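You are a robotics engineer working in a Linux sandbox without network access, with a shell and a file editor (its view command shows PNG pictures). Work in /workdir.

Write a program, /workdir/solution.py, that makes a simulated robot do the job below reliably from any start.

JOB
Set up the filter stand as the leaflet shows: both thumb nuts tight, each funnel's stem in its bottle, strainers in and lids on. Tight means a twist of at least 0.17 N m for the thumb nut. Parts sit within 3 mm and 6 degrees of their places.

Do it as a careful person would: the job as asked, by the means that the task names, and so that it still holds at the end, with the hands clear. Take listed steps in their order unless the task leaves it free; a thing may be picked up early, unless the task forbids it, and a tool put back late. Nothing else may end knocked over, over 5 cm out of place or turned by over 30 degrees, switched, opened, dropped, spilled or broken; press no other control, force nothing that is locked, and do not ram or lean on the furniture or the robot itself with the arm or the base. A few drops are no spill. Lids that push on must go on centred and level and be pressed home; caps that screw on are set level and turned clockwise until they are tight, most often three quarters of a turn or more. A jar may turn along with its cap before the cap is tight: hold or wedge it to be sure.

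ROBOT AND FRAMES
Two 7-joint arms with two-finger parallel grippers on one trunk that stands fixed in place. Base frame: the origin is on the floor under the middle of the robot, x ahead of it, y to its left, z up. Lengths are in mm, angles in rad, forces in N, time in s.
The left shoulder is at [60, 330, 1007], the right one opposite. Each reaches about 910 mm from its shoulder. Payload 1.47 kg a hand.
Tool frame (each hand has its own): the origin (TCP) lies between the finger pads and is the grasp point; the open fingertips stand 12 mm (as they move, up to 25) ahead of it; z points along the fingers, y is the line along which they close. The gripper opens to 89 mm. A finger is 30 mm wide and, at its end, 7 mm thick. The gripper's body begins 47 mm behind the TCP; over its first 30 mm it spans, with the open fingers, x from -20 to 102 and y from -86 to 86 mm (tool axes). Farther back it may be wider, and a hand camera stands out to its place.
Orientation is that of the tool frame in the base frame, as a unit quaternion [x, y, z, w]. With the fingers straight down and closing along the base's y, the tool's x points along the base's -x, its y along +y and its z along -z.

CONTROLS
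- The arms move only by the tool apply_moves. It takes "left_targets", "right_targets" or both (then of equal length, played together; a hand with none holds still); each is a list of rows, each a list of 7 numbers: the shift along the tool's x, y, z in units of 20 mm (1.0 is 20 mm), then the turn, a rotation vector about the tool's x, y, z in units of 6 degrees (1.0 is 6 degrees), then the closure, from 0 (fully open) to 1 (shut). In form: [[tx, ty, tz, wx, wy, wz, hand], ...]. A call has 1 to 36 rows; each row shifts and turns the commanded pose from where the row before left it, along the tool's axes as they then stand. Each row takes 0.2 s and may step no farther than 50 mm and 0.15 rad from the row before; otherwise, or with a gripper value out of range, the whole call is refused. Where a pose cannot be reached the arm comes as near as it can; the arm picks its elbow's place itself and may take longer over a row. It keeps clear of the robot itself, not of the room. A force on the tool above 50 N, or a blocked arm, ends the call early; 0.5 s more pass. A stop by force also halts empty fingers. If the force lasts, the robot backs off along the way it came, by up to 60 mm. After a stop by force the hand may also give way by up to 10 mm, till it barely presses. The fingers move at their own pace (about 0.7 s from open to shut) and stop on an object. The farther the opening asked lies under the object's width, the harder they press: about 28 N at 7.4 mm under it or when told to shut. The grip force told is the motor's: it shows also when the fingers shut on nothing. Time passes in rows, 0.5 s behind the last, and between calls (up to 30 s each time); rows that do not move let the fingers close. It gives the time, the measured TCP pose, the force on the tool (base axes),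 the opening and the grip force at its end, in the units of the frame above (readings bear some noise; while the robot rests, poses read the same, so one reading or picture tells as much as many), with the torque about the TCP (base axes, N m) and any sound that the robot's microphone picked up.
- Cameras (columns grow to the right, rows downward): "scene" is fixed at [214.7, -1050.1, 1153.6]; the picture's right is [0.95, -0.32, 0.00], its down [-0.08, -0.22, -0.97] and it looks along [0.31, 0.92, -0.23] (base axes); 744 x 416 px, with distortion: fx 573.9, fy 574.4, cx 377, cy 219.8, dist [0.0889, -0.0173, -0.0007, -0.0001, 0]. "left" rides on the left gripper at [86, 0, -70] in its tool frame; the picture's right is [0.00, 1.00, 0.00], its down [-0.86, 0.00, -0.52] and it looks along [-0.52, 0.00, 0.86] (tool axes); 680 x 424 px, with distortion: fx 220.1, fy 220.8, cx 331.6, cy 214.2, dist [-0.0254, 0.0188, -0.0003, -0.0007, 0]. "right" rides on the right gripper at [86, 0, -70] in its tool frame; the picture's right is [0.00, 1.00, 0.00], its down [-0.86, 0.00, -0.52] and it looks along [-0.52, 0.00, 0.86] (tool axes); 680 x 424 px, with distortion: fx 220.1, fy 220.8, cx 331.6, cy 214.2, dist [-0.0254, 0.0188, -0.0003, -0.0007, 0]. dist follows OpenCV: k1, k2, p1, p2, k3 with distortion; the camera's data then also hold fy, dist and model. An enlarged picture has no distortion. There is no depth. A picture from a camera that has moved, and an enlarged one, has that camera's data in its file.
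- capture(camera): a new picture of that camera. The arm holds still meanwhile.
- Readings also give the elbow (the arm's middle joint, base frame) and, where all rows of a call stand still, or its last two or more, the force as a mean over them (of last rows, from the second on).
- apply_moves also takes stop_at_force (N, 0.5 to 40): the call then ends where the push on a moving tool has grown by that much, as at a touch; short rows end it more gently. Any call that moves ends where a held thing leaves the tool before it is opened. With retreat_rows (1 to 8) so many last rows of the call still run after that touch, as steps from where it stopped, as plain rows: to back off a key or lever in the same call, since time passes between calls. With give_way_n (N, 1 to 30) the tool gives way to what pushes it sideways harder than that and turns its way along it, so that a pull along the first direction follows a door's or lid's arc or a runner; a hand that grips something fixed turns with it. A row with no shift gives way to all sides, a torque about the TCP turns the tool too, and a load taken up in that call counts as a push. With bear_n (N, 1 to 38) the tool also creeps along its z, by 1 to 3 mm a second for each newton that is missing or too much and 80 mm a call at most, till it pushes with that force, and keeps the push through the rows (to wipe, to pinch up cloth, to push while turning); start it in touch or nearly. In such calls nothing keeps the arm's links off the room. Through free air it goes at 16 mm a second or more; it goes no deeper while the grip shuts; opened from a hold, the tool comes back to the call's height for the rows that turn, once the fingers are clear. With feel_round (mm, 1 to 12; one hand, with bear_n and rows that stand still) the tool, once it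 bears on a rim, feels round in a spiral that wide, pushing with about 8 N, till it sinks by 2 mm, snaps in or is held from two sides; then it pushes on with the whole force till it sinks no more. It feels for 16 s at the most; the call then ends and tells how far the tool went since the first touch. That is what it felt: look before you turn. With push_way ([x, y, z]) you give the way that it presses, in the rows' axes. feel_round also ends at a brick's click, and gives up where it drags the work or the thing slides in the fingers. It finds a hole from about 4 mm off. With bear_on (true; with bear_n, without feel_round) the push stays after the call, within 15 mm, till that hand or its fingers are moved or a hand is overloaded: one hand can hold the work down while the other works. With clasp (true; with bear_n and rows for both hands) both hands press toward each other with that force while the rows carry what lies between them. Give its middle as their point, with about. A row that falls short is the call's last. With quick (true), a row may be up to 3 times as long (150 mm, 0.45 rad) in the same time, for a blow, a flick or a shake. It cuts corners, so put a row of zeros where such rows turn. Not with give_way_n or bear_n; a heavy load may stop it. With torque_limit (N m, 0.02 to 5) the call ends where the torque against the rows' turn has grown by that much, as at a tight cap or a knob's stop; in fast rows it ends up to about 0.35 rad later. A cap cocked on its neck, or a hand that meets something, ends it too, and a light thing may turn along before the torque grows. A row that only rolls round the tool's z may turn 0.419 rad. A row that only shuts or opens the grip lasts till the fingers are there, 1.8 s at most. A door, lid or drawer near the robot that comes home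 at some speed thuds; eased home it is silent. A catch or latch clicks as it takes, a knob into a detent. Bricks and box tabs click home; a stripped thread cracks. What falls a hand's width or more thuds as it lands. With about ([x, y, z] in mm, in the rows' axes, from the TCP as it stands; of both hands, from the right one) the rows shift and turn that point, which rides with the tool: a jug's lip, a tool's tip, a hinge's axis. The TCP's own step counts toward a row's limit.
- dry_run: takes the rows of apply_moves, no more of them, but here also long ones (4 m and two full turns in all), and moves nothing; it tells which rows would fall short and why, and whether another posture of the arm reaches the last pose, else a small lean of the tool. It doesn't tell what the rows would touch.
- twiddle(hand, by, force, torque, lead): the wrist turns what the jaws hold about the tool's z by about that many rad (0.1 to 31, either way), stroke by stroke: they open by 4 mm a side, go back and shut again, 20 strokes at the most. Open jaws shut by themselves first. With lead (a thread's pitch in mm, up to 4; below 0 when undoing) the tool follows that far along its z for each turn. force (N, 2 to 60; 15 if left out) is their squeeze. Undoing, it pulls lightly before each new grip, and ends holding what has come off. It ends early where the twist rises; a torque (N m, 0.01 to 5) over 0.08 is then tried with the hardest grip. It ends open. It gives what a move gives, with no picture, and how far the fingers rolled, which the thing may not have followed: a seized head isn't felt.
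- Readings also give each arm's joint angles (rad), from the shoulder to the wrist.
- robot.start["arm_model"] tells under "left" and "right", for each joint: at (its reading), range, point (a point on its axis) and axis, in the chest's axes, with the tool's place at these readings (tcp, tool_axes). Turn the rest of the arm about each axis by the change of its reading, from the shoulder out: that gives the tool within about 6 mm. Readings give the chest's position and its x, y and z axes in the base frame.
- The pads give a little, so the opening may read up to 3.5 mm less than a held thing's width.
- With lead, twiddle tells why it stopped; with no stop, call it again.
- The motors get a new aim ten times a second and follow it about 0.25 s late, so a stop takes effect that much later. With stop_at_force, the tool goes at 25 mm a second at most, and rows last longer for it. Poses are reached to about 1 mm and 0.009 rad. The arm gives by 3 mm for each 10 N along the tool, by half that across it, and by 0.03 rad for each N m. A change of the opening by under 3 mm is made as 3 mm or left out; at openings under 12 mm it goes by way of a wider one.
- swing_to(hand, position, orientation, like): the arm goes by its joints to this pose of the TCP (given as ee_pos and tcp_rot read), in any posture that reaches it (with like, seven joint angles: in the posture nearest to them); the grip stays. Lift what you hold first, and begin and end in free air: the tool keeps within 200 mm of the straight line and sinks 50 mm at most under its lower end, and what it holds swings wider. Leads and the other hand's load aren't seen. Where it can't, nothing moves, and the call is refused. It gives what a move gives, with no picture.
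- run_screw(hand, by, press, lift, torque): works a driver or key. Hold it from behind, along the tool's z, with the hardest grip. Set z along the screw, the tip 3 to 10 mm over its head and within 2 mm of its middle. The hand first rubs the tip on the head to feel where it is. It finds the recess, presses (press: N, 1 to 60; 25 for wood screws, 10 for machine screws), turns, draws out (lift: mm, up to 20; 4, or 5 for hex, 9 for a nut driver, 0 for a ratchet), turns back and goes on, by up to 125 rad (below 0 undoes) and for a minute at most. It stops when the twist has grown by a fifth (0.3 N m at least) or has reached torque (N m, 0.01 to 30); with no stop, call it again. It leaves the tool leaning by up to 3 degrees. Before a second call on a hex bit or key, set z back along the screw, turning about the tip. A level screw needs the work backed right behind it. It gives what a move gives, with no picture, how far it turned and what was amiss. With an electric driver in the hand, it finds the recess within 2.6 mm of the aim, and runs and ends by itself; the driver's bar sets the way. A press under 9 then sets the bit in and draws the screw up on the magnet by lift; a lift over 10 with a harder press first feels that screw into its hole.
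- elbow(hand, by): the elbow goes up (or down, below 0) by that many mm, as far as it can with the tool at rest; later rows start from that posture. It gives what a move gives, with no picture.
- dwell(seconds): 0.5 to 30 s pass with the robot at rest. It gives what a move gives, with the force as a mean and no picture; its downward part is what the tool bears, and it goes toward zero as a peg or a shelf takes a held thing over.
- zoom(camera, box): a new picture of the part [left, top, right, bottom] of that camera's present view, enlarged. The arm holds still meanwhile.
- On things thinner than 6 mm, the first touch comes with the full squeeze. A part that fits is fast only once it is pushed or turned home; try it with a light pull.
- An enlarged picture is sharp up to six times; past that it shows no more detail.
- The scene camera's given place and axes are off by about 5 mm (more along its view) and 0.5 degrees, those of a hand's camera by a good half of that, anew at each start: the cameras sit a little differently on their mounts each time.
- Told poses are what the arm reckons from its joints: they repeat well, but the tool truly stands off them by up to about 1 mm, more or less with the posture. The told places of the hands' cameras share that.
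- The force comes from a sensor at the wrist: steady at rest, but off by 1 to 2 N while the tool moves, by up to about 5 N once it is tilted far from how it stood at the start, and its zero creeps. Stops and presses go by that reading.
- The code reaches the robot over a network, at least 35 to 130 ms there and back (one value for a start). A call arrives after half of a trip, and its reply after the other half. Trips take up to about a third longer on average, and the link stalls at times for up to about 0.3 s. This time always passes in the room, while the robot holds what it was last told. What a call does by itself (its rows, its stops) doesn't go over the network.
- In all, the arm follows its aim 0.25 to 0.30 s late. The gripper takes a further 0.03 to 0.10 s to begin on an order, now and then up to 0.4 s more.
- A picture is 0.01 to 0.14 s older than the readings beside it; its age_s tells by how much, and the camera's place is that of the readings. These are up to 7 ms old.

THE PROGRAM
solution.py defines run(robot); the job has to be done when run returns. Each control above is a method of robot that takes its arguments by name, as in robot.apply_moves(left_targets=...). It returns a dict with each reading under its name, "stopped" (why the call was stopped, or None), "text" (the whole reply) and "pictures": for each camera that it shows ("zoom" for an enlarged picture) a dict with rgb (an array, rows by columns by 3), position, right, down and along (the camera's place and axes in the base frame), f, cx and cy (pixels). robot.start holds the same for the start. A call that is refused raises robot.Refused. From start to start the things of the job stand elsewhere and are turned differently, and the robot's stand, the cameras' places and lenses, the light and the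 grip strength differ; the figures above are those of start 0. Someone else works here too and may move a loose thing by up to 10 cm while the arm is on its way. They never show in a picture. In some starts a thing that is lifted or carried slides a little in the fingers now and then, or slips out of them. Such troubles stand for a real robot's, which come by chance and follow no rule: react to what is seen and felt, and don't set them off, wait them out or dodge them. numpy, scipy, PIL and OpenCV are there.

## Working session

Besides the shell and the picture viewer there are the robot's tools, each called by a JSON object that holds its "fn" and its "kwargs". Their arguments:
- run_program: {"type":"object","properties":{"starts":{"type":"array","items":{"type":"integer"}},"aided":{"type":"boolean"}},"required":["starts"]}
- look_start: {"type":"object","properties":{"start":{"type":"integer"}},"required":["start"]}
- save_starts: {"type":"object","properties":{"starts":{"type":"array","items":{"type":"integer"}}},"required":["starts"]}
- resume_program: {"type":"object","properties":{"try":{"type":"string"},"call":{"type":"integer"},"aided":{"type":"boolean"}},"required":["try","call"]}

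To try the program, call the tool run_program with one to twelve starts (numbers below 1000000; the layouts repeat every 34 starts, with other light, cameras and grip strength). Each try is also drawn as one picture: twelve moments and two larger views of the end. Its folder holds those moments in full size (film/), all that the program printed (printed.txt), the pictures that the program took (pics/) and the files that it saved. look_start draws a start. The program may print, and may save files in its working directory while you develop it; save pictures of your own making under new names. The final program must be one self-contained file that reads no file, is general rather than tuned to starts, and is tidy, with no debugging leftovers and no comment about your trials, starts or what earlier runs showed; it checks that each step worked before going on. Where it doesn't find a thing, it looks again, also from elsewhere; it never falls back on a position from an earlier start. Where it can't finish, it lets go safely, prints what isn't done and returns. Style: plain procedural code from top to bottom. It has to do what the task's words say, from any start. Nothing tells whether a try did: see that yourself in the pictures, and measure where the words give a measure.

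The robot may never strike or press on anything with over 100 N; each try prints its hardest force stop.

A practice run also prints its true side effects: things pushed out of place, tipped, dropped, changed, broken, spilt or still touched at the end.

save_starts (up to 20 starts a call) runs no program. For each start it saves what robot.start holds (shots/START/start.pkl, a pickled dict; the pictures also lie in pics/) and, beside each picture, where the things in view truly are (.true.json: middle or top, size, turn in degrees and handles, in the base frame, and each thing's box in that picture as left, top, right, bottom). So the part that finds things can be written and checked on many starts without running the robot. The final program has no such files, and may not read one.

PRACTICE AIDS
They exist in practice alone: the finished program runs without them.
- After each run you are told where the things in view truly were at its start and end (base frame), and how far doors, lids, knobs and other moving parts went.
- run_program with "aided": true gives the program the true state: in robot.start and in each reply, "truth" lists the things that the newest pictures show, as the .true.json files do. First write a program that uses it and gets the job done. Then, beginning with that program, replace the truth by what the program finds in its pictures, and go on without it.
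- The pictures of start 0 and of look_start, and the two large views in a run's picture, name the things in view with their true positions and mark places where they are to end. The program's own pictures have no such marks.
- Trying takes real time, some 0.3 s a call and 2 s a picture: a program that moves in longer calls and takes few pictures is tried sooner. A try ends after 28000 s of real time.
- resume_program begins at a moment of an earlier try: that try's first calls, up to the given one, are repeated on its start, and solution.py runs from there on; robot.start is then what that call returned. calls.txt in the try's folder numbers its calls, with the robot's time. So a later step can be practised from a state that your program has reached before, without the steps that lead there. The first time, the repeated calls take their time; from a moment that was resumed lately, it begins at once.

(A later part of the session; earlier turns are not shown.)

```bash
cd /workdir; cat src/50_plan.py
```

```text
# ---------------------------------------------------------------- keeping clear of things

def thing(kind, pose):
    """A thing on the table: where it is, where it was first found, and where it stood when it was last taken."""
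    return SimpleNamespace(kind=kind, pose=pose, home=pose, stood=pose, placed=kind == "base", lost=False, tight=False,
                           cornered=False, failed=[])


def all_of(kind):
    return [item for item in state.things if item.kind == kind]


def move_to(item, pose):
    """Gives a thing a new pose; the base and the parts in place on it move as one."""
    if item.kind == "base" and pose[:3, 0] @ item.pose[:3, 0] < 0:
        pose = pose @ frame(turn=np.pi * UP)
    change = pose @ inverse(item.pose)
    for other in [other for other in state.things if other.placed] if item.placed else [item]:
        other.pose = change @ other.pose


def box_points(low, high, spacing):
    axes = [np.linspace(a, b, int(np.ceil((b - a) / spacing)) + 1) for a, b in zip(low, high)]
    points = np.stack(np.meshgrid(*axes), axis=-1).reshape(-1, 3)
    return points[((points == low) | (points == high)).any(axis=1)]


def hand_points(width):
    return points_of_hand(round(width))


@functools.cache
def points_of_hand(width):
    return np.vstack([box_points(low, high, 8 if high[2] > -30 else 14) for low, high in hand_boxes(width)])


def fingertips(width):
    return [(x, side * (width / 2 + out), tip_reach(width)) for x in (-15, 0, 15) for side in (-1, 1) for out in (0, 8)]


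@functools.cache
def part_points(kind):
    points = []
    for body in SHAPES[kind]:
        for z in np.linspace(body.z[0], body.z[-1], int((body.z[-1] - body.z[0]) / 12) + 2) if body.solid else ():
            a, b = np.interp(z, body.z, body.a), np.interp(z, body.z, body.b)
            angle = np.arange(12) * np.pi / 6
            points.append(np.c_[a * np.cos(angle), a * np.sin(angle), z + 0 * angle] if body.round
                          else box_points(np.array([-a, -b, z]), np.array([a, b, z]), 12))
    return np.vstack(points)


def gap_to(item, points):
    """The least distance from the points to a thing, its holes taken as filled."""
    x, y, z = carry(inverse(item.pose), points).T
    gap = np.inf
    for body in SHAPES[item.kind]:
        if body.solid:
            a, b = np.interp(z, body.z, body.a), np.interp(z, body.z, body.b)
            side = np.hypot(x, y) - a if body.round else np.maximum(abs(x) - a, abs(y) - b)
            beyond = np.maximum(body.z[0] - z, z - body.z[-1])
            gaps = np.where((side > 0) & (beyond > 0), np.hypot(side, beyond), np.maximum(side, beyond))
            gap = min(gap, gaps.min())
    return gap


def clearance(points, items):
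    low, high = points.min(axis=0) - 170, points.max(axis=0) + 170
    near = [item for item in items if ((item.pose[:2, 3] > low[:2]) & (item.pose[:2, 3] < high[:2])).all()]
    points = points[points[:, 2] < TABLE + 280]
    return min([gap_to(item, points) for item in near if len(points)] + [100.0])


def on_plan(plan, points):
    """What a plan of the table holds under the points."""
    return sample(plan, (points[None, :, :2] - CORNER) / CELL)[0]


def room_clearance(points):
    """The gap to the side wall and to the leaflet, with 15 mm in hand."""
    return min(state.wall - points[:, 1].max(), gap_to(state.leaflet, points) - 15)


def gaps_at(hand, joints, points, items):
    """In a posture, the gaps from the hand's points to the things, from the arm to them, and from both to the room."""
    tool, axes, pivots = forward(hand, joints)
    wrist, elbow, points = pivots[5], pivots[3], carry(tool, points)
    forearm = axes[4] * np.sign(axes[4] @ (elbow - wrist))
    balls = np.vstack([wrist + np.outer((-50, 0, 50), axes[5]), wrist + np.outer((70, 140, 210), forearm),
                       carry(tool, [(0, 0, -247), (0, 0, -200)])])
    return np.array([clearance(points, items), min(clearance(balls, items), balls[:, 2].min() - TABLE) - 50,
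                     min(room_clearance(points), room_clearance(balls) - 50, state.wall - 135 - elbow[1])])


def crossings(hand, start, over, last):
    """Ways across from one posture to another, each as (stops of a swing or None for a straight move, postures).

    The left arm's last way bows out from the side wall.
    """
    straight = postures_along(hand, start, over)
    if abs(straight[-1] - last).max() < 0.45 and all(supple(hand, joints) for joints in straight[1:]):
        yield None, straight
    for count, bow in [(1, 0), (2, 0), (3, 0)] + [(3, -100)] * (hand == "left"):
        stops = [posture(hand, shifted(over[len(over) * i // count], (0, bow, 0))) for i in range(1, count)] + [last]
        if all(supple(hand, joints) for joints in stops[:-1]):
            yield stops, np.vstack([np.linspace(a, b, 2 + 16 // count) for a, b in zip([start] + stops, stops)])


def route(hand, goal):
    """The lowest way to a pose that keeps clear of everything: the poses up, over and down, and a swing's stops."""
    start, held = state.aim[hand], state.held[hand]
    points = np.vstack([hand_points(width)[::3] for width in (width_of(hand), 88.8 * (1 - state.closure[hand]))])
    if held:
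        points = np.vstack([hand_points(width_of(hand))[::3], carry(held.in_hand, part_points(held.kind))])
    items = [item for item in state.things if item is not held]
    now, wanted = follow(hand, joints_of(hand), start), posture(hand, goal)
    needed = [np.minimum((16, 10, 10), gaps_at(hand, joints, points, items) - 2) for joints in (now, wanted)]
    short = norm(goal[:2, 3] - start[:2, 3]) < 30 and norm(turn_of(inverse(start) @ goal)) < 0.3
    level = TABLE + (120 if state.surveyed else 230)
    drop = max(pose[2, 3] - carry(pose, points)[:, 2].min() for pose in (start, goal))
    limit = max(628, stretch(hand, start), stretch(hand, goal))
    best = (-np.inf,)
    for height in (min(start[2, 3], goal[2, 3]) if short else level + drop) + np.arange(0, 240, 20):
        tops = [within_reach(hand, shifted(pose, max(0, height - pose[2, 3]) * UP), limit) for pose in (start, goal)]
        up, down = steps_to(start, tops[0], 30), steps_to(tops[1], goal, 30)
        rise, fall = postures_along(hand, now, up), postures_along(hand, wanted, steps_to(goal, tops[1], 30))
        over = [within_reach(hand, pose, limit) for pose in between(hand, *tops, 30, wrist=rise[-1][6])]
        ends = min((gaps_at(hand, joints, points, items) - least).min()
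                   for leg, least in zip((rise, fall), needed) for joints in leg)
        for stops, postures in crossings(hand, rise[-1], over, fall[-1]):
            near = short and not stops
            least = np.maximum(np.minimum(*needed), (-np.inf if near else 20, -np.inf, -np.inf))
            sag = 0 if near else min(carry(forward(hand, joints)[0], points)[:, 2].min() for joints in postures) - level
            margin = min(ends, sag + 10, *((gaps_at(hand, q, points, items) - least).min() for q in postures))
            if margin >= 0:
                return up, over, down, stops
            if margin > best[0] + 1:
                best = margin, up, over, down, stops
    if best[0] < -20:
        raise Trouble(f"no clear way for the {hand} hand")
    return best[1:]


def travel(hand, goal):
    """Takes a hand to a pose in free air, with the other hand out of the way."""
    other = HANDS[1 - HANDS.index(hand)]
    if state.busy == other:
        park(other)
    state.busy = hand
    up, over, down, stops = route(hand, goal)
    if not stops:
        return glide(hand, up + over + down)
    glide(hand, [state.aim[hand]] + up)
    for stop in stops:
        swing(hand, stop)
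    return glide(hand, over[-1:] + down)


def park(hand):
    travel(hand, tool_pose((480, 300, 1400), 0, 70 * DEG) if hand == "left" else tool_pose((420, -470, 1100), 0))
    state.busy = None


# ---------------------------------------------------------------- choosing a grip

# Ways to hold a part: the width there, the lowest and the highest place for the fingertips, and how far they may
# reach past its axis where it lies. All but the first serve only to shift or turn a part that has toppled.
Grip = collections.namedtuple("Grip", "width low high room")
GRIPS = {"bottle": [Grip(48, 38, 62, 22), Grip(48, 4, 20, 22), Grip(22.6, 79.5, 90.5, 20)],
         "post": [Grip(14, 108, 130, 5.5), Grip(14, 60, 80, 5.5), Grip(14, 5, 35, 5.5)],
         "bridge": [Grip(58, 1.5, 10.5, 0)], "nut": [Grip(24, 1.5, 11.5, 10)],
         "funnel": [Grip(54, 69.5, 80.5, 25), Grip(7.2, 5, 28, 6)], "strainer": [Grip(54, 41.8, 49.5, 25)],
         "lid": [Grip(14, 13.5, 25, 5), Grip(54, 1.5, 22, 15)]}

# How far a part goes down from where it enters until it sits.
ENTRY = {"bottle": 6, "post": 18, "bridge": 23.5, "nut": 11.5, "funnel": 68, "strainer": 40, "lid": 6}

# The thread's pitch, and half of the turn that the hand gives a nut in one stroke.
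PITCH, STROKE = 1.25, 45 * DEG

# For a change of grip on the table: the lean (degrees) at which a part may be let go, and at which it then rests.
RELEASES = {"bottle": ((0, 0), (90, 90)), "post": ((90, 90),), "bridge": ((0, 0),), "nut": ((0, 0), (25, 0), (90, 90)),
            "funnel": ((70.5, 70.5), (100, 70.5), (180, 180)), "strainer": ((58, 58), (95, 58), (180, 180)),
            "lid": ((0, 0), (30, 0), (55, 0), (138.5, 138.5))}


def resting(kind, x, y, z, lean, yaw):
    """The pose of a part whose top leans toward yaw, with its middle over x, y and its lowest point at z."""
    pose = frame(turn=yaw * UP) @ frame(turn=(0, lean, 0)) @ frame((0, 0, -height_of(kind) / 2))
    return shifted(pose, (x, y, z - carry(pose, part_points(kind))[:, 2].min()))


def toppled(part):
    return lean_of(part.pose) > 25 * DEG


@functools.cache
def grip_on(kind, grip, heading, tilt, along, lying):
    """The tool's pose in the frame of a part that it holds at a tilt from its axis; None if the palm is in the way.

    The more the hand is tilted, the farther the leading corner of its fingertips reaches past the axis.
    """
    width, low, high, room = grip
    slant, side, flipped = np.arcsin(abs(np.sin(tilt))), -1 if tilt < 0 else 1, abs(tilt) > np.pi / 2
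    past = min(8, slant / (3 * DEG) - 15, room - 30 * np.cos(slant) if lying and slant > 0.9 else np.inf)
    tool = (frame(turn=heading * UP) @ tool_pose((side * past + along, 0, high if flipped else low), 0, tilt)
            @ frame((15 * (-side if flipped else side), 0, -tip_reach(width))))
    body = np.vstack([box_points(*box, 4) for box in hand_boxes(width)[[0, 2, 3]]])
    return tool if gap_to(thing(kind, np.eye(4)), carry(tool, body)) > 3 else None


def lifted(tool, rise):
    """The pose drawn up, square to the line along which the fingers close."""
    way = UP - tool[2, 1] * tool[:3, 1]
    return shifted(tool, rise * way / way[2])


def rise_over(part, tool):
    """How far the hand goes up from its grip until the fingertips are level with the part's top."""
    return carry(part.pose, part_points(part.kind))[:, 2].max() - carry(tool, fingertips(part.grip.width))[:, 2].min()


def draw_out(part):
    """How far a part has to go straight up to be free of what it stands in."""
    foot = part.pose[None, :3, 3] + UP
    holders = [item for item in state.things if item is not part and gap_to(item, foot) < 3]
    return max([0] + [item.pose[2, 3] + height_of(item.kind) - part.pose[2, 3] for item in holders]) + 18


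def grip_cost(hand, tool, width, opening, lift, items):
    """How awkward it is to work at this pose and up to lift above it; inf where it can't be done."""
    if tool[2, 2] > -np.cos(60 * DEG) or abs(tool[2, 1]) > 0.55:
        return np.inf
    roll = abs(wrap(heading_of(tool) - bearing(hand, tool[:3, 3])))
    reach = max(stretch(hand, tool), stretch(hand, shifted(tool, lift * UP)))
    if roll > 150 * DEG or reach > 633:
        return np.inf
    points, tips = carry(tool, hand_points(opening)), carry(tool, fingertips(width))
    room = room_clearance(points)
    if room < -15 or min(points[:, 2].min(), tips[:, 2].min(), TABLE + clearance(tips, items)) < TABLE - 1.5:
        return np.inf
    on_rest = (on_plan(state.bridge_rest, points) * (points[:, 2] < TABLE + 15)).any() and tips[:, 2].min() < TABLE + 10
    points = np.vstack([carry(lifted(tool, 2), hand_points(opening)),
                        carry(lifted(tool, 25), hand_points(opening))[points[:, 2] < tool[2, 3] + 70]])
    bridge = [item for item in items if item.kind == "bridge" and item.placed]
    gap = clearance(points, [item for item in items if not (item.kind == "bridge" and item.placed)])
    if min(gap, clearance(points, bridge)) < 0.5:
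        return np.inf
    blind = clearance(carry(tool, np.linspace((86, 0, -70), (20, 0, 10), 8)), items) < 12
    return (20 / (gap + 1) + max(0, 25 - room) / 8 + max(0, reach - 600) / 15 + (roll / (150 * DEG)) ** 2 * 0.7 + blind
            + np.arccos(min(1.0, -tool[2, 2])) / (24 * DEG) + 4 * abs(tool[2, 1]) + 8 * on_rest)


def fits_round(kind, pose, tool, points):
    """Whether the hand's points pass a part on their way down to this pose of the tool."""
    swept = np.vstack([carry(lifted(tool, rise), points) for rise in (0, 8, 16, 24)])
    return gap_to(thing(kind, pose), swept) > 1


def arm_fits(hand, tool, points, items):
    """Whether the arm reaches a pose with room to move, clear of the things and of the room."""
    joints = posture(hand, tool)
    return comfortable(hand, joints, tool) and (gaps_at(hand, joints, points, items)[1:] > (5, -15)).all()


def grips_at(part, pose, choices, task):
    """For each choice (hand, grip, tilt, along) that can "take", "rest" or "seat" a part at a pose: (cost, tool)."""
    kind, grips = part.kind, {}
    items = [item for item in state.things if item is not part]
    margin, rise = (16, draw_out(part)) if task == "take" else (9, ENTRY[kind] + 6 if task == "seat" else 28)
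    strokes = kind == "nut" and task == "seat"
    step = {"post": 90, "bridge": 180, "nut": 30}.get(kind, 5 if task == "take" and not toppled(part) else 15)
    for hand, grip, tilt, along in choices:
        headings = np.arange(0, 360, step) * DEG
        if strokes:
            headings = bearing(hand, pose[:3, 3]) - yaw_of(pose) + STROKE * np.array([1, 0, -1])
        holds = [grip_on(kind, grip, heading, tilt, along, toppled(part)) for heading in headings]
        tools = [pose @ hold for hold in holds if hold is not None]
        options = [(grip_cost(hand, tool, grip.width, grip.width + margin, rise, items), tool) for tool in tools]
        options = [(max(options, key=first)[0], tools[0])] if strokes and tools else sorted(options, key=first)
        points = hand_points(grip.width + margin)
        for cost, tool in options[:12]:
            if cost < np.inf and fits_round(kind, pose, tool, points) and arm_fits(hand, tool, points, items):
                grips[hand, grip, tilt, along] = cost + abs(along) / 40 + 3 * GRIPS[kind].index(grip), tool
                break
    return grips


def best_pair(part, picks, places):
    """The cheapest choice that works at both ends, as (cost, choice, tool's pose at the one end and at the other)."""
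    pairs = [(picks[choice][0] + places[choice][0] + 3 * part.failed.count(choice), choice, picks[choice][1],
              places[choice][1]) for choice in picks if choice in places]
    return min(pairs, key=first, default=(np.inf,))


def rests_for(part):
    """Poses on bare table at which a part may be let go, each with the pose that it then takes; near ones first."""
    kind, room = part.kind, cv2.distanceTransform(state.bare.astype(np.uint8), cv2.DIST_L2, 5) * CELL
    items = [item for item in state.things if item is not part]
    spots = itertools.product(np.arange(360, state.leaflet.pose[0, 3] - 200, 40), np.arange(-360, state.wall - 80, 40))
    for x, y in sorted(spots, key=lambda spot: norm(spot - part.pose[:2, 3])):
        for leans in RELEASES[kind][:None if toppled(part) else 1]:
            for yaw in np.arange(0, 360, 30 if leans[0] or kind == "bridge" else 360) * DEG:
                poses = [resting(kind, x, y, TABLE, lean * DEG, yaw) for lean in leans]
                points = carry(poses[1], part_points(kind))
                if on_plan(room, points).min() > 20 and clearance(points, items) > 25:
                    yield poses


def plan_move(part, seat):
    """The best move of a part: to its seat or, where no one grip does that, to a rest on the table on the way there.

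    Gives the choice of grip, the tool's poses at both ends, and the pose at that rest or None.
    """
    grips = GRIPS[part.kind][:None if toppled(part) else 1]
    tilts = np.arange(-176, 180, 8) if toppled(part) else np.arange(0, 60, 8)
    alongs = (0, -20, 20, -40, 40) if part.kind == "bridge" else (0,)
    choices = list(itertools.product(HANDS, grips, tilts * DEG, alongs))
    upright_choices = [choice for choice in choices if choice[1] == grips[0]]
    places = grips_at(part, part.pose if seat is None else seat, upright_choices, "seat")
    picks = places if seat is None else grips_at(part, part.pose, choices, "take")
    best = *best_pair(part, picks, places), None
    rests = rests_for(part) if picks and places and best[0] == np.inf else ()
    for number, (release, rest) in enumerate(rests):
        cost, *move = best_pair(part, picks, grips_at(part, release, picks, "rest"))
        if cost < best[0]:
            cost += min(30, best_pair(part, grips_at(part, rest, places, "take"), places)[0])
            best = (cost, *move, rest) if cost < best[0] else best
        if best[0] < min(picks.values(), key=first)[0] + 6 + number / 8:
            break
    part.cornered = best[0] == np.inf
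    if part.cornered:
        raise Trouble(f"no grip reaches the {part.kind} and its place")
    return best[1:]


def pushes_for(part, items):
    """Level shifts that take a part toward open table in easy reach, the best first."""
    points, middle = carry(part.pose, part_points(part.kind)), middle_of(part.kind, part.pose)
    options = []
    for way in np.arange(0, 360, 15) * DEG:
        shift = 50 * np.array([np.cos(way), np.sin(way), 0])
        end = (middle + shift)[:2]
        outside = end - np.clip(end, (state.front + 80, -300), (620, state.wall - 110))
        gaps = [clearance(points + share * shift, items) for share in (0, 0.3, 0.6, 1)]
        if min(gaps) > min(gaps[0], 0) - 2 and (outside[0] > -40 or shift[0] > 0):
            options.append((norm(outside) - min(gaps[-1], 60), shift))
    return [shift for _, shift in sorted(options, key=first)]


def plan_push(part):
    """How shut fingers can push a cornered part free: the hand, and the tool's poses at both ends."""
    items, points = [item for item in state.things if item is not part], hand_points(0)
    middle = middle_of(part.kind, part.pose)
    heights = (3, 29) if middle[2] > TABLE + 20 else (3,)
    for shift in pushes_for(part, items):
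        options = []
        for heading, tilt, height in itertools.product(range(0, 360, 15), range(0, 50, 8), heights):
            tool = tool_pose(middle, heading * DEG, tilt * DEG)
            tips = carry(tool, fingertips(0))
            tool = shifted(tool, (*(middle - tips.mean(axis=0))[:2], TABLE + height - tips[:, 2].min()))
            while not fits_round(part.kind, part.pose, shifted(tool, shift / 25), points):
                tool = shifted(tool, -shift / 12)
            for hand in HANDS:
                cost = sum(grip_cost(hand, shifted(tool, t * shift), 0, 0, 30, items) for t in (0, 0.5, 1))
                options.append((cost + height / 10, hand, tool, shifted(tool, shift)))
        for cost, hand, *ends in sorted(options, key=first):
            if cost < np.inf and all(arm_fits(hand, end, points, items) for end in ends):
                return hand, *ends
    raise Trouble(f"the {part.kind} cannot be pushed free")
```

```bash
cd /workdir; cat src/70_survey.py src/90_run.py
```

```text
# ---------------------------------------------------------------- looking over the table

LOOKOUTS = (("left", 420, 100), ("left", 630, 120), ("left", 630, 320), ("left", 420, 320),
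            ("right", 420, -130), ("right", 630, -90), ("right", 630, -310), ("right", 420, -330))
COUNTS = {"base": 1, "rack": 1, "bridge": 1, "lid": 2, "bottle": 2, "strainer": 2, "funnel": 2, "nut": 2, "post": 2}

# The leans (degrees) at which a part may come to rest; a post may lie with one end on the block.
LEANS = {"base": (), "bridge": (), "bottle": (0, 90), "post": (0, 80, 90, 100), "nut": (0, 90), "lid": (0, 138.5),
         "funnel": (0, 70.5, 180), "strainer": (0, 58, 69, 180)}


def go_over(hand, x, y):
    spot = np.array([x, y, 1060.0])
    state.closure[hand] = 0.0
    travel(hand, tool_pose(spot, 0.5 * bearing(hand, spot), 28 * DEG))


def look_down(hand, x, y, again=False):
    """Two pictures of the table under a lookout; looking again, from a little aside."""
    go_over(hand, x + 50 * again, y - 40 * again)
    if hand not in state.calibrated and calibrate(hand):
        state.calibrated.add(hand)
    return [zoom(hand, (170, top, 510, top + 212)) for top in (10, 110)]


def without(view, items):
    """The picture with these things and the leaflet blotted out."""
    tint, mask = tint_of(view).copy(), np.ones(view.rgb.shape[:2], np.uint8)
    for item in (*items, state.leaflet):
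        points = carry(item.pose, part_points(item.kind))
        pixels, depth = project(view, points[points[:, 2] > TABLE - 5])
        if (depth > 30).any():
            hull = cv2.convexHull(pixels[depth > 30].astype(np.int32))
            cv2.polylines(cv2.fillPoly(mask, [hull], 0), [hull], True, 0, 7)
    tint[..., 3] *= mask
    return SimpleNamespace(**{**vars(view), "tint": tint})


def survey():
    """Finds the stand's parts and what holds them, and maps the rest of the table."""
    views = []
    for again in (False, True):
        for lookout in LOOKOUTS:
            views += look_down(*lookout, again)
        for view in views:
            view.pose = view.told @ state.correction[view.hand]
        things = []
        for kind in COUNTS:
            nuts = [item for item in things if item.kind == "nut"]
            things += find_posts(nuts, views) if kind == "post" else find(kind, views, COUNTS[kind], things)
        missing = [kind for kind in COUNTS for _ in range(COUNTS[kind] - sum(item.kind == kind for item in things))]
        if not missing and len(state.calibrated) == 2:
            break
    colour, edges = from_above(views, TABLE)
    areas, _ = ndimage.label((abs(edges) < 0.3) & (colour != 0).any(axis=2) & (colour.min(axis=2) > -0.6))
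    state.bare = areas == np.bincount(areas[areas > 0]).argmax()
    state.front, state.wall, state.leaflet = find_borders(state.bare)
    views = [without(view, things) for view in views]
    state.old_edges = np.max([abs(from_above([view], TABLE + 10)[1]) for view in views], axis=0)
    wood = likeness("rack", from_above(views, TABLE + 10)[0]) > 0.35
    state.bridge_rest = ndimage.binary_dilation(ndimage.binary_opening(wood), iterations=3).astype(np.uint8)
    state.things, state.surveyed = things, True
    for kind in missing:
        if kind != "rack":
            state.things.append(thing(kind, upright(500, 0, 0)))
            if not search_for(state.things[-1]):
                raise Trouble("a part is missing")


def new_spots(kind, views, known, old_edges):
    """The x and y of places where the pictures show edges that were not there before, the likeliest first."""
    colour, edges = from_above([without(view, known) for view in views], TABLE + 10)
    new = cv2.GaussianBlur(np.maximum(abs(edges) - cv2.dilate(old_edges, np.ones((5, 5))), 0), (0, 0), 15 / CELL)
    if kind in COLOURS:
        new *= 0.4 + cv2.GaussianBlur(likeness(kind, colour), (0, 0), 10 / CELL)
    cells = np.argwhere((new == ndimage.maximum_filter(new, 31)) & (new > 0.01))
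    return [CORNER + CELL * cell[::-1] for cell in sorted(cells, key=lambda cell: -new[tuple(cell)])]


def edge_map(view, known, blur):
    """A picture's edges outside the known parts, each as the cosine and sine of twice its slope's direction."""
    du, dv, grain = slopes_of(view)
    doubled = ((du + 1j * dv) ** 2).sum(axis=2)
    doubled *= without(view, known).tint[..., 3] / (abs(doubled) + 4 * grain ** 2)
    return cv2.GaussianBlur(np.dstack([doubled.real, doubled.imag]).astype(np.float32), (0, 0), blur)


def sweep(kind, spot, ground, views, known):
    """For each lean at which a part may rest, the poses near a spot that lay its outline best on edges."""
    steps = np.arange(-30 - height_of(kind) / 4, 30 + height_of(kind) / 4, 3)
    shifts = np.stack(np.meshgrid(steps, steps, 0), axis=-1).reshape(-1, 3)
    parts = [item for item in known if item.kind in ENTRY]
    maps = [edge_map(view, parts, 1.3 * view.fx / norm(view.pose[:3, 3] - (*spot, ground))) for view in views]
    for lean in LEANS[kind]:
        options = []
        for yaw in np.arange(0, 360, 6 if kind == "post" else 12 if lean % 180 else 360) * DEG:
            pose, scores = resting(kind, *spot, ground, lean * DEG, yaw), 0
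            for view, edges in zip(views, maps):
                points, ways = outline(kind, carry(inverse(pose), view.pose[:3, 3]), 4.0)
                pixels, ahead = (project(view, carry(pose, points + t * ways))[0] for t in (0, 0.1))
                across = -np.exp(2j * np.angle((ahead - pixels) @ (1, 1j)))
                found = sample(edges, project(view, carry(pose, points) + shifts[:, None])[0])
                scores = scores + (found[..., 0] * across.real + found[..., 1] * across.imag).mean(axis=1)
            options.append((scores.max(), shifted(pose, shifts[scores.argmax()])))
        yield from (pose for _, pose in sorted(options, key=first)[-3:])


def loose_freedoms(kind, pose):
    """How a part that is not held may be off from where it was seen: first as it usually is, then at the worst."""
    if kind == "base":
        return [free(6, 6, yaw=3)]
    if kind == "bridge":
        return [free(4, 4, 2, 3, 2, 1.5, pose), free(10, 10, 4, 10, 3, 8, pose)]
    yaw = 8 if 25 * DEG < lean_of(pose) < 155 * DEG else 2 * (kind == "post")
    return [free(5, 5, yaw=yaw), np.vstack([free(9, 9, 4), free(roll=9, pitch=9, yaw=4 * (kind == "post"), axes=pose)])]


def in_its_colour(kind, pose, views, known):
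    """Whether the pictures show a part's colour where it would lie at this pose."""
    points = 0.8 * carry(pose, part_points(kind)) + 0.2 * middle_of(kind, pose)
    colours = np.vstack([sample(tint_of(view), project(view, points[None])[0])[0, in_sight(view, points, known), :3]
                         for view in views])
    return kind not in COLOURS or (len(colours) > 0 and likeness(kind, np.median(colours, axis=0)) > 0.03)


def best_match(kind, spot, guesses, views, known):
    """The score and the pose of what fits the pictures best: a guess, or a part that has come to rest near a spot."""
    grounds = [TABLE] + [TABLE + height_of(item.kind) for item in known if item.kind in ("base", "rack", "block")
                         and gap_to(item, np.array([[*spot, TABLE + 1]])) < 10]
    trials = [(pose, freedom) for pose in guesses for freedom in loose_freedoms(kind, pose)]
    trials += [(pose, loose_freedoms(kind, pose)[0]) for z in grounds for pose in sweep(kind, spot, z, views, known)]
    twins = [item for item in known if item.kind == kind]
    fits = [fit(kind, pose, views, freedom, known, middle_of(kind, pose)) for pose, freedom in trials]
    return max([(score, pose) for pose, _, score in fits if in_its_colour(kind, pose, views, known)
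                and clearance(points := carry(pose, part_points(kind)), twins) > -4
                and gap_to(state.leaflet, points) > -14], key=first, default=(0.0, None))


def look_closely(part, spot, guesses, known):
    """Looks from two sides whether a lost part lies at a spot; after failed grips the match has to be better.

    A first match may cover only some of the part, so a second one is sought round it.
    """
    hand, (x, y) = "left" if spot[1] > 0 else "right", np.clip(spot - (80, 0), (420, -280), (660, 250))
    views, reach = [], np.ptp(part_points(part.kind), axis=0).max() / 2
    for aside in (-70, 70):
        go_over(hand, x, y + aside)
        views.append(close_up(hand, np.array([[*spot, TABLE], [*spot, TABLE + 90]]), 45 + reach))
    near = [pose for pose in guesses if norm(middle_of(part.kind, pose)[:2] - spot) < 50]
    score, pose = best_match(part.kind, spot, near, views, known)
    if score > 0.1:
        second = best_match(part.kind, middle_of(part.kind, pose)[:2], [pose], views, known)
        score, pose = max((score, pose), second, key=first)
    found = score > (0.16 if part.kind == "strainer" else 0.21) + 0.01 * len(part.failed)
    if found:
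        move_to(part, pose)
    return found


def search_for(part, guesses=()):
    """Seeks a part where it was last, then where the lookouts show anything new; tells whether it was found."""
    known = [item for item in state.things if item is not part and not item.lost]
    guesses, last = [part.pose, part.stood, *guesses], middle_of(part.kind, part.pose)[:2]
    lookouts = sorted(LOOKOUTS, key=lambda lookout: norm(lookout[1:] - last + (80, 0)))
    views, tried, spots = [], [], [last]
    for group, again in (([], False), (lookouts[:2], False), (lookouts[2:], False), (lookouts, True)):
        for lookout in group:
            views += look_down(*lookout, again)
        if views:
            found = [item.pose for item in find(part.kind, views, 1, known)] if part.kind in COLOURS else []
            fresh = [spot for spot in new_spots(part.kind, views, known, state.old_edges * (not again))
                     if all(norm(spot - other) > 25 for other in tried)]
            guesses, spots = guesses + found, [pose[:2, 3] for pose in found] + fresh
        for spot in spots[:1 + len(group)]:
            tried.append(spot)
            if look_closely(part, spot, guesses, known):
                part.lost = False
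                return True
    print(f"A {part.kind} is not found.")
    return False

# ---------------------------------------------------------------- the job

def begin(robot):
    start = robot.start
    state.robot, state.reading, state.model = robot, start, start["arm_model"]
    state.chest = np.array(start["chest position"], float)
    state.aim = {hand: tool_of(hand) for hand in HANDS}
    state.closure, state.held = dict.fromkeys(HANDS, 0.0), dict.fromkeys(HANDS)
    state.correction, state.calibrated = {hand: np.eye(4) for hand in HANDS}, set()
    state.lens = {hand: make_view(start["pictures"][hand], np.eye(4)) for hand in HANDS}
    state.mount = {hand: inverse(tool_of(hand)) @ state.lens[hand].told for hand in HANDS}
    state.things, state.busy, state.surveyed = [], "right", False
    state.wall, state.leaflet = 485.0, thing("leaflet", upright(860, 0, TABLE))


def run(robot):
    begin(robot)
    steps = [(kind, order) for kind in ("bottle", "post", "bridge", "nut", "funnel", "strainer", "lid")
             for order in (1, -1)[:COUNTS[kind]]]
    try:
        survey()
        far = 1 if all_of("base")[0].pose[0, 0] > 0 else -1
        while steps:
            mount(steps[0][0], steps[0][1] * far)
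            steps.pop(0)
        print("The filter stand is set up.")
    except Trouble as trouble:
        print(f"Stopped: {trouble}. Not done: {', '.join(kind for kind, _ in steps)}.")
    try:
        if state.busy:
            park(state.busy)
    except Trouble as trouble:
        print(f"Drawing back: {trouble}.")
```

```bash
cd /workdir; cat src/80_job.py
```

```text
# ---------------------------------------------------------------- moving a part to its place

# Where to aim, try by try, toward the camera's side and across. The camera can't tell how a post's foot swings its way.
ASIDES = ((0, 0), (0, 0), (1, 0), (-1, 0), (0, 1), (0, -1), (2, 0), (-2, 0), (0, 2), (0, -2))
POST_ASIDES = [(0, 0)] + [(sign * 1.3 * i, 0) for i in range(1, 8) for sign in (1, -1)]

# The parts that are stacked over a hole of the bridge, and how far above the bridge's underside each has its foot.
STACKED = {"funnel": -56.0, "strainer": -14.2, "lid": 30.7}

# The twist (N m) at which a nut is tight, with a margin for the reading, and the twist past which it is not turned.
TIGHT, AMPLE = 0.19, 0.27


def placed_at(kind, side):
    return next(item for item in all_of(kind) if item.placed and item.side == side)


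def seen_loose(hand, part):
    """Looks at a part that is about to be taken."""
    return refit(part, look_at(hand, part.kind, part.pose), loose_freedoms(part.kind, part.pose))


def top_of(part):
    return carry(part.pose, (0, 0, height_of(part.kind)))


def hole_of(side):
    """The middle of the bridge's hole over a bottle."""
    holes = carry(all_of("bridge")[0].pose, [(-BOTTLE_X, 0, 0), (BOTTLE_X, 0, 0)])
    return holes[norm(holes - seat_of("bottle", side)[:3, 3]).argmin()]


def seat_of(kind, side):
    """Where a part belongs, going by the part on which it rests."""
    base = all_of("base")[0].pose
    if kind in ("bottle", "post"):
        return base @ frame((side * BOTTLE_X, 0, 18) if kind == "bottle" else (side * POST_X, 0, 6))
    if kind in ("bridge", "nut"):
        studs = [top_of(placed_at("post", end)) for end in (-1, 1)]
        x, y, _ = studs[1] - studs[0]
        if kind == "nut":
            return upright(*studs[(side + 1) // 2][:2], TABLE + 164.5, yaw_of(base))
        return upright(*(studs[0] + studs[1])[:2] / 2, TABLE + 152.5, np.arctan2(y, x))
    x, y, z = hole_of(side)
    if kind != "funnel":
        x, y, _ = top_of(placed_at("funnel" if kind == "strainer" else "strainer", side))
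    return upright(x, y, z + STACKED[kind], yaw_of(base))


def look_at_seat(hand, kind, side):
    """Measures anew the part on which a part is to rest."""
    seat = seat_of(kind, side)
    if kind in ("bridge", "nut"):
        posts = all_of("post") if kind == "bridge" else [placed_at("post", side)]
        under = min(posts, key=lambda post: norm(top_of(post) - carry(tool_of(hand), (86, 0, 0))))
        view = close_up(hand, carry(under.pose, [(0, 0, 150), (0, 0, 170)]), 14)
        freedoms, pivot = [free(4, 4), free(9, 9)], None
    else:
        below = {"bottle": "base", "post": "base", "funnel": "bridge", "strainer": "funnel", "lid": "strainer"}[kind]
        under = placed_at(below, side) if COUNTS[below] == 2 else all_of(below)[0]
        pivot = np.r_[seat[:2, 3], under.pose[2, 3] + height_of(below)]
        view = close_up(hand, pivot + 40 * np.array([(1, 0, 0), (-1, 0, 0), (0, 1, 0), (0, -1, 0)]))
        yaw = 0.6 * (COUNTS[below] == 1)
        freedoms = [free(3, 3, yaw=yaw), free(10, 10, yaw=6 * yaw)]
    if not refit(under, view, freedoms, pivot):
        all_of("base")[0].lost = True
        raise Trouble(f"the place for the {kind} is not seen")


def approach(part, seat):
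    """Takes a hand over a part, again if the part shows elsewhere; gives the hand, its hold, and the move's end.

    With no seat, the part is to be turned where it is. From here on it counts as lost until it is held,
    so that it is sought anew after any trouble.
    """
    for _ in range(4):
        sunk = TABLE - carry(part.pose, part_points(part.kind))[:, 2].min()
        part.pose = shifted(part.pose, max(0, sunk - 0.5) * UP)
        part.stood, part.lost = part.pose, True
        choice, pick, place, rest = plan_move(part, seat)
        hand, part.grip, hold = *choice[:2], inverse(part.pose) @ pick
        part.failed.append(choice)
        state.closure[hand] = closure_for(part.grip.width + 16)
        travel(hand, within_reach(hand, lifted(pick, rise_over(part, pick) + 25), 633))
        seen = seen_loose(hand, part)
        off = inverse(pick) @ part.pose @ hold
        if seen and norm(off[:3, 3]) < 7 and norm(turn_of(off)) < 6 * DEG:
            return hand, hold, place, rest
        if not seen:
            break
        part.failed.pop()
    raise Trouble(f"the {part.kind} is not where it was seen")


def take(hand, part, hold):
    """Lowers the open fingers round a part and shuts them on it."""
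    kind, width, pick = part.kind, part.grip.width, part.pose @ hold
    slide(hand, lifted(pick, rise_over(part, pick) + 6))
    if drive(hand, steps_to(state.aim[hand], pick, 5) + [pick], stop_at_force=6):
        if (tool_of(hand) - pick)[2, 3] > 3:
            raise Trouble(f"the fingers met something on their way to the {kind}")
        slide(hand, lifted(tool_of(hand), 1.5))
    elif seen_loose(hand, part) and norm((part.pose @ hold - tool_of(hand))[:2, 3]) > 0.7:
        settle(hand, shifted(pick, (part.pose @ hold - pick)[:3, 3] * (1, 1, 0)), tolerance=0.7)
    set_opening(hand, width + 3, *[width - 9] * 3)
    if abs(width_of(hand) - width + 1) > 3.5:
        raise Trouble(f"the fingers did not shut on the {kind}")
    part.in_hand = inverse(tool_of(hand)) @ part.pose
    part.in_hand = shifted(part.in_hand, (0, -carry(part.in_hand, (0, 0, part.grip.low + 6))[1], 0))
    part.lost, part.taken_at, state.held[hand] = False, tool_of(hand), part


def look_in_hand(hand, part):
    """Measures how a part sits in the fingers, in which it may have slid down."""
    tool = tool_of(hand)
    part.pose = tool @ part.in_hand
    freedoms = [free(2, 1.5, 2, 1, 2, 1 * (part.kind == "bridge"), tool), free(8, 2, 12, 2, 14, 2, tool)]
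    if part.kind == "post":
        along = upright(0, 0, 0, heading_of(tool))
        freedoms = [free(0, 1.5, 3, 1, axes=along), free(6, 2, 12, 2, axes=along)]
    falls = (12, 24, 36) if part.kind == "post" else (10, 20)
    if not refit(part, look_at(hand, part.kind, part.pose, 10), freedoms, carry(tool, (0, 0, 12)), falls):
        raise Trouble(f"the {part.kind} is not seen in the fingers")
    part.in_hand = inverse(tool) @ part.pose


def tool_at_seat(part, side, near):
    """The tool's pose that puts the held part in its seat, turned as nearly like the given pose as may be."""
    seat = seat_of(part.kind, side)
    turn = wrap(yaw_of(near @ part.in_hand) - yaw_of(seat))
    step = {"post": np.pi / 2, "bridge": np.pi}.get(part.kind)
    return seat @ frame(turn=(np.round(turn / step) * step if step else turn) * UP) @ inverse(part.in_hand)


def hover_over(hand, kind, place):
    """The tool's pose over a place from which the camera sees the seat past the held part."""
    aside = np.zeros(3)
    if kind == "bridge":
        aside = place[:3, 1] * np.copysign(50, place[:3, 1] @ (shoulder(hand) - place[:3, 3]))
    elif kind not in ("bottle", "post") and place[2, 0] > 0:
        aside = -70 * place[:3, 2] * (1, 1, 0)
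    return within_reach(hand, shifted(place, aside + (ENTRY[kind] + (42 if kind == "post" else 26)) * UP), 633)


def insert(hand, part, side, place):
    """Takes a held part to its seat and lowers it in; where it lands too high, tries again, then ever farther aside."""
    kind, entry = part.kind, ENTRY[part.kind]
    for number, aside in enumerate(POST_ASIDES if kind == "post" else ASIDES):
        if number < 2 or number % 5 == 0:
            travel(hand, hover_over(hand, kind, place))
            look_in_hand(hand, part)
            look_at_seat(hand, kind, side)
            place = tool_at_seat(part, side, place)
        aim = shifted(place, carry(upright(0, 0, 0, heading_of(place)), (*aside, 0)))
        if norm((aim - state.aim[hand])[:2, 3]) > 15:
            slide(hand, shifted(aim, (entry + 20) * UP))
        settle(hand, shifted(aim, (entry + 4) * UP), carry(part.in_hand, (0, 0, entry)))
        low = 5.5 if kind == "nut" else -4
        near = shifted(aim, min(entry, 20) * UP)
        poses = steps_to(state.aim[hand], near, 5 if entry > 30 else 2) + steps_to(near, shifted(aim, low * UP), 2)
        drive(hand, poses + poses[-1:], stop_at_force=6 if kind == "nut" else 8)
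        part.pose = tool_of(hand) @ part.in_hand
        if (tool_of(hand) - place)[2, 3] < {"nut": entry - 1.8, "post": 6}.get(kind, 2.8 + 0.15 * number):
            return
        slide(hand, shifted(tool_of(hand), ((place - tool_of(hand))[2, 3] + entry + 5) * UP), 8)
    raise Trouble(f"the {kind} does not go into its place")


def let_go(hand, part, shift=(0, 0, 0)):
    """Eases the hand, shifted by so much, then opens the fingers and draws them up clear of the part."""
    settle(hand, shifted(tool_of(hand), shift), tolerance=0.4)
    state.held[hand] = None
    set_opening(hand, *[part.grip.width + 9] * 3)
    slide(hand, lifted(state.aim[hand], rise_over(part, state.aim[hand]) + 6), 10)


def set_down(hand, part, place):
    """Lowers a held part until it touches, at about this pose of the tool, and lets go of it."""
    part.pose = place @ part.in_hand
    high, low = (within_reach(hand, shifted(place, (draw_out(part) + rise) * UP), 633) for rise in (35, 5))
    travel(hand, high)
    drive(hand, steps_to(state.aim[hand], low, 4) + steps_to(low, shifted(place, -10 * UP), 3), stop_at_force=4)
    part.pose = tool_of(hand) @ part.in_hand
    let_go(hand, part)


def look_back(hand, part, side):
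    """Measures a part that was let go in its seat; it counts as lost if it does not show there.

    A small difference in height is the camera's own error and is taken out along the line of sight.
    """
    slide(hand, within_reach(hand, shifted(state.aim[hand], 20 * UP), 633))
    bridge = all_of("bridge")[0]
    if part.kind in STACKED:
        refit(bridge, look_at(hand, "bridge", bridge.pose), [free(3, 3, yaw=0.6)])
    seat = seat_of(part.kind, side)
    part.pose = upright(*seat[:3, 3], yaw_of(part.pose))
    view = look_at(hand, part.kind, part.pose)
    freedoms = [free(3, 3, yaw=0.5 * (part is bridge)), free(5, 5, 8, 6, 6, 2 * (part is bridge))]
    part.lost = not refit(part, view, [free(4, 4)] if part.kind == "post" else freedoms)
    rise, sight = (part.pose - seat)[2, 3], top_of(part) - view.pose[:3, 3]
    if abs(rise) < 3:
        part.pose = shifted(part.pose, -rise * sight / sight[2])


def off_centre(part, side):
    """The level shift that would bring a stacked part right over its hole in the bridge."""
    return (hole_of(side) - top_of(part)) * (1, 1, 0)


def sits_well(part, side, play):
    """Whether a part is down in its seat, a nut tight, and a stacked part within so much of its axis."""
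    x, y, z = (part.pose - seat_of(part.kind, side))[:3, 3]
    centred = part.kind not in STACKED or norm(off_centre(part, side)) < play
    return (np.hypot(x, y) < 5 and -6 < z < 3 and lean_of(part.pose) < 4 * DEG and centred
            and (part.tight or part.kind != "nut"))


def turn_about(hand, start, axis, angle):
    """Turns the hand about an upright axis to so far clockwise from start; a nut that slips may end the move early."""
    now = wrap(heading_of(start) - heading_of(state.aim[hand]))
    angles = np.linspace(now, angle, int(abs(angle - now) / 0.14) + 2)
    stopped = drive(hand, [turned(start, -turn * UP, axis) for turn in (*angles[1:], angle)])
    if (stopped and "held thing" not in stopped) or norm(force_of(hand)) > 14:
        raise Trouble(f"the {hand} hand met something")


def light_stroke(hand, nut, start, axis):
    """Swings back, then turns a nut in a grip that slips easily; gives the twist that is left at the end."""
    turn_about(hand, start, axis, 0)
    set_opening(hand, *[nut.grip.width - 1.5] * 2)
    turn_about(hand, start, axis, 2 * STROKE)
    twist = twist_of(hand)
    set_opening(hand, *[nut.grip.width + 9] * 2)
    return twist - twist_of(hand)


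def firm_stroke(hand, nut, start, axis):
    """Turns a nut in the hardest grip, in small steps and no farther than is ample; gives the greatest twist felt.

    The sensor's zero changes along the stroke, so it is read on the swing back.
    """
    marks, zeros, hardest = np.linspace(0, 2 * STROKE, 7), [], 0.0
    for angle in marks[::-1]:
        turn_about(hand, start, axis, angle)
        zeros.insert(0, twist_of(hand))
    set_opening(hand, nut.grip.width + 3, nut.grip.width - 3, 0, 0)
    for angle in np.arange(0.04, 2 * STROKE, 0.04):
        turn_about(hand, start, axis, angle)
        hardest = max(hardest, twist_of(hand) - np.interp(angle, marks, zeros))
        if hardest > AMPLE:
            break
    set_opening(hand, *[nut.grip.width + 9] * 2)
    return hardest


def screw_down(hand, nut):
    """Swings the hand about the stud, stroke by stroke: lightly holding the nut until it drags, then firmly.

    Where the fingers slip short of an ample twist, three strokes have to show that it is tight.
    """
    start, state.held[hand] = tool_of(hand), None
    axis = (start @ nut.in_hand)[:3, 3]
    lowest = start[2, 3] - (axis[2] - TABLE - 164.5) + 1
    dragged, twists = 0, []
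    for number in range(45):
        start = shifted(start, -min(PITCH * STROKE / np.pi, start[2, 3] - lowest) * UP)
        if dragged < 2 and number < 30:
            dragged = dragged + 1 if abs(light_stroke(hand, nut, start, axis)) > 0.035 else 0
            continue
        twists.append(firm_stroke(hand, nut, start, axis))
        dragged = 2 if twists[-1] > TIGHT / 2 else 0
        nut.tight = twists[-1] > AMPLE or sum(twist > TIGHT for twist in twists) == 3
        if nut.tight:
            return
    raise Trouble("the nut does not come tight")


def move_on(part, side):
    """One move of a part: into its seat, where a nut is then screwed tight, or to a rest on the way there."""
    seat = seat_of(part.kind, side)
    on_stud = part.kind == "nut" and norm((part.pose - seat)[:3, 3] * (2, 2, 1)) < 12
    hand, hold, place, rest = approach(part, None if on_stud else seat)
    take(hand, part, hold)
    if not on_stud:
        slide(hand, shifted(state.aim[hand], draw_out(part) * UP), 10)
        if rest is not None:
            set_down(hand, part, place)
            part.pose, part.stood, part.lost, part.failed = rest, rest, True, []
            return
        insert(hand, part, side, place)
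    if part.kind == "nut":
        screw_down(hand, part)
    let_go(hand, part, np.clip(off_centre(part, side), -2, 2) + 0.7 * UP if part.kind in STACKED else (0, 0, 0))
    look_back(hand, part, side)


def push_free(part):
    """Pushes a cornered part gently toward open table, where it is then sought anew."""
    part.cornered, part.lost = False, True
    hand, start, end = plan_push(part)
    state.closure[hand] = 1.0
    travel(hand, within_reach(hand, shifted(start, 75 * UP), 633))
    slide(hand, within_reach(hand, shifted(start, 55 * UP), 633))
    if drive(hand, steps_to(state.aim[hand], start, 5) + [start], stop_at_force=5):
        raise Trouble(f"the fingers met something beside the {part.kind}")
    drive(hand, steps_to(start, end, 4) + [end], stop_at_force=5)
    way = (tool_of(hand) - start)[:3, 3] * (1, 1, 0)
    part.pose = shifted(part.pose, way)
    for shift in (-way / 6, 60 * UP):
        slide(hand, within_reach(hand, shifted(state.aim[hand], shift), 633), 10)


def free_hand(hand):
    """Puts back what a hand holds, or draws its open fingers up."""
    part = state.held[hand]
    if part:
        try:
            set_down(hand, part, part.taken_at)
        except Trouble as trouble:
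            print(f"Putting the {part.kind} back: {trouble}.")
            part.pose = tool_of(hand) @ part.in_hand
        part.lost, state.held[hand] = True, None
    if tool_of(hand)[2, 3] < TABLE + 280:
        set_opening(hand, *[max(width_of(hand), 88.8 * (1 - state.closure[hand])) + 6] * 2)
        drive(hand, steps_to(state.aim[hand], within_reach(hand, lifted(state.aim[hand], 60), 633), 10))


def mount(kind, side):
    """Puts a part of this kind in its place, with new tries where a step fails.

    A toppled part goes first, as it may roll away. One that no grip reaches goes last and is pushed free.
    """
    loose = [item for item in all_of(kind) if not item.placed]
    for item in loose:
        item.lost, item.cornered = item.lost or toppled(item), False
    play = 1.5
    for _ in range(18):
        try:
            seat = seat_of(kind, side)
            if not all(search_for(item, [] if item.placed else [seat]) for item in state.things if item.lost):
                break
            part = min(loose, key=lambda item: ((way := norm((item.pose - seat)[:2, 3])) > 15, item.cornered,
                                                not toppled(item), way))
            if sits_well(part, side, play):
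                part.pose = upright(*top_of(part)[:2], seat_of(kind, side)[2, 3], yaw_of(part.pose))
                part.placed, part.side = True, side
                return
            in_seat = norm((part.pose - seat)[:2, 3]) < 15
            play = min(3.0, play + 0.4 * in_seat)
            if part.cornered and not in_seat:
                push_free(part)
            else:
                move_on(part, side)
        except Trouble as trouble:
            print(f"With a {kind}: {trouble}.")
            free_hand(state.busy)
    raise Trouble(f"a {kind} could not be put in its place")
```

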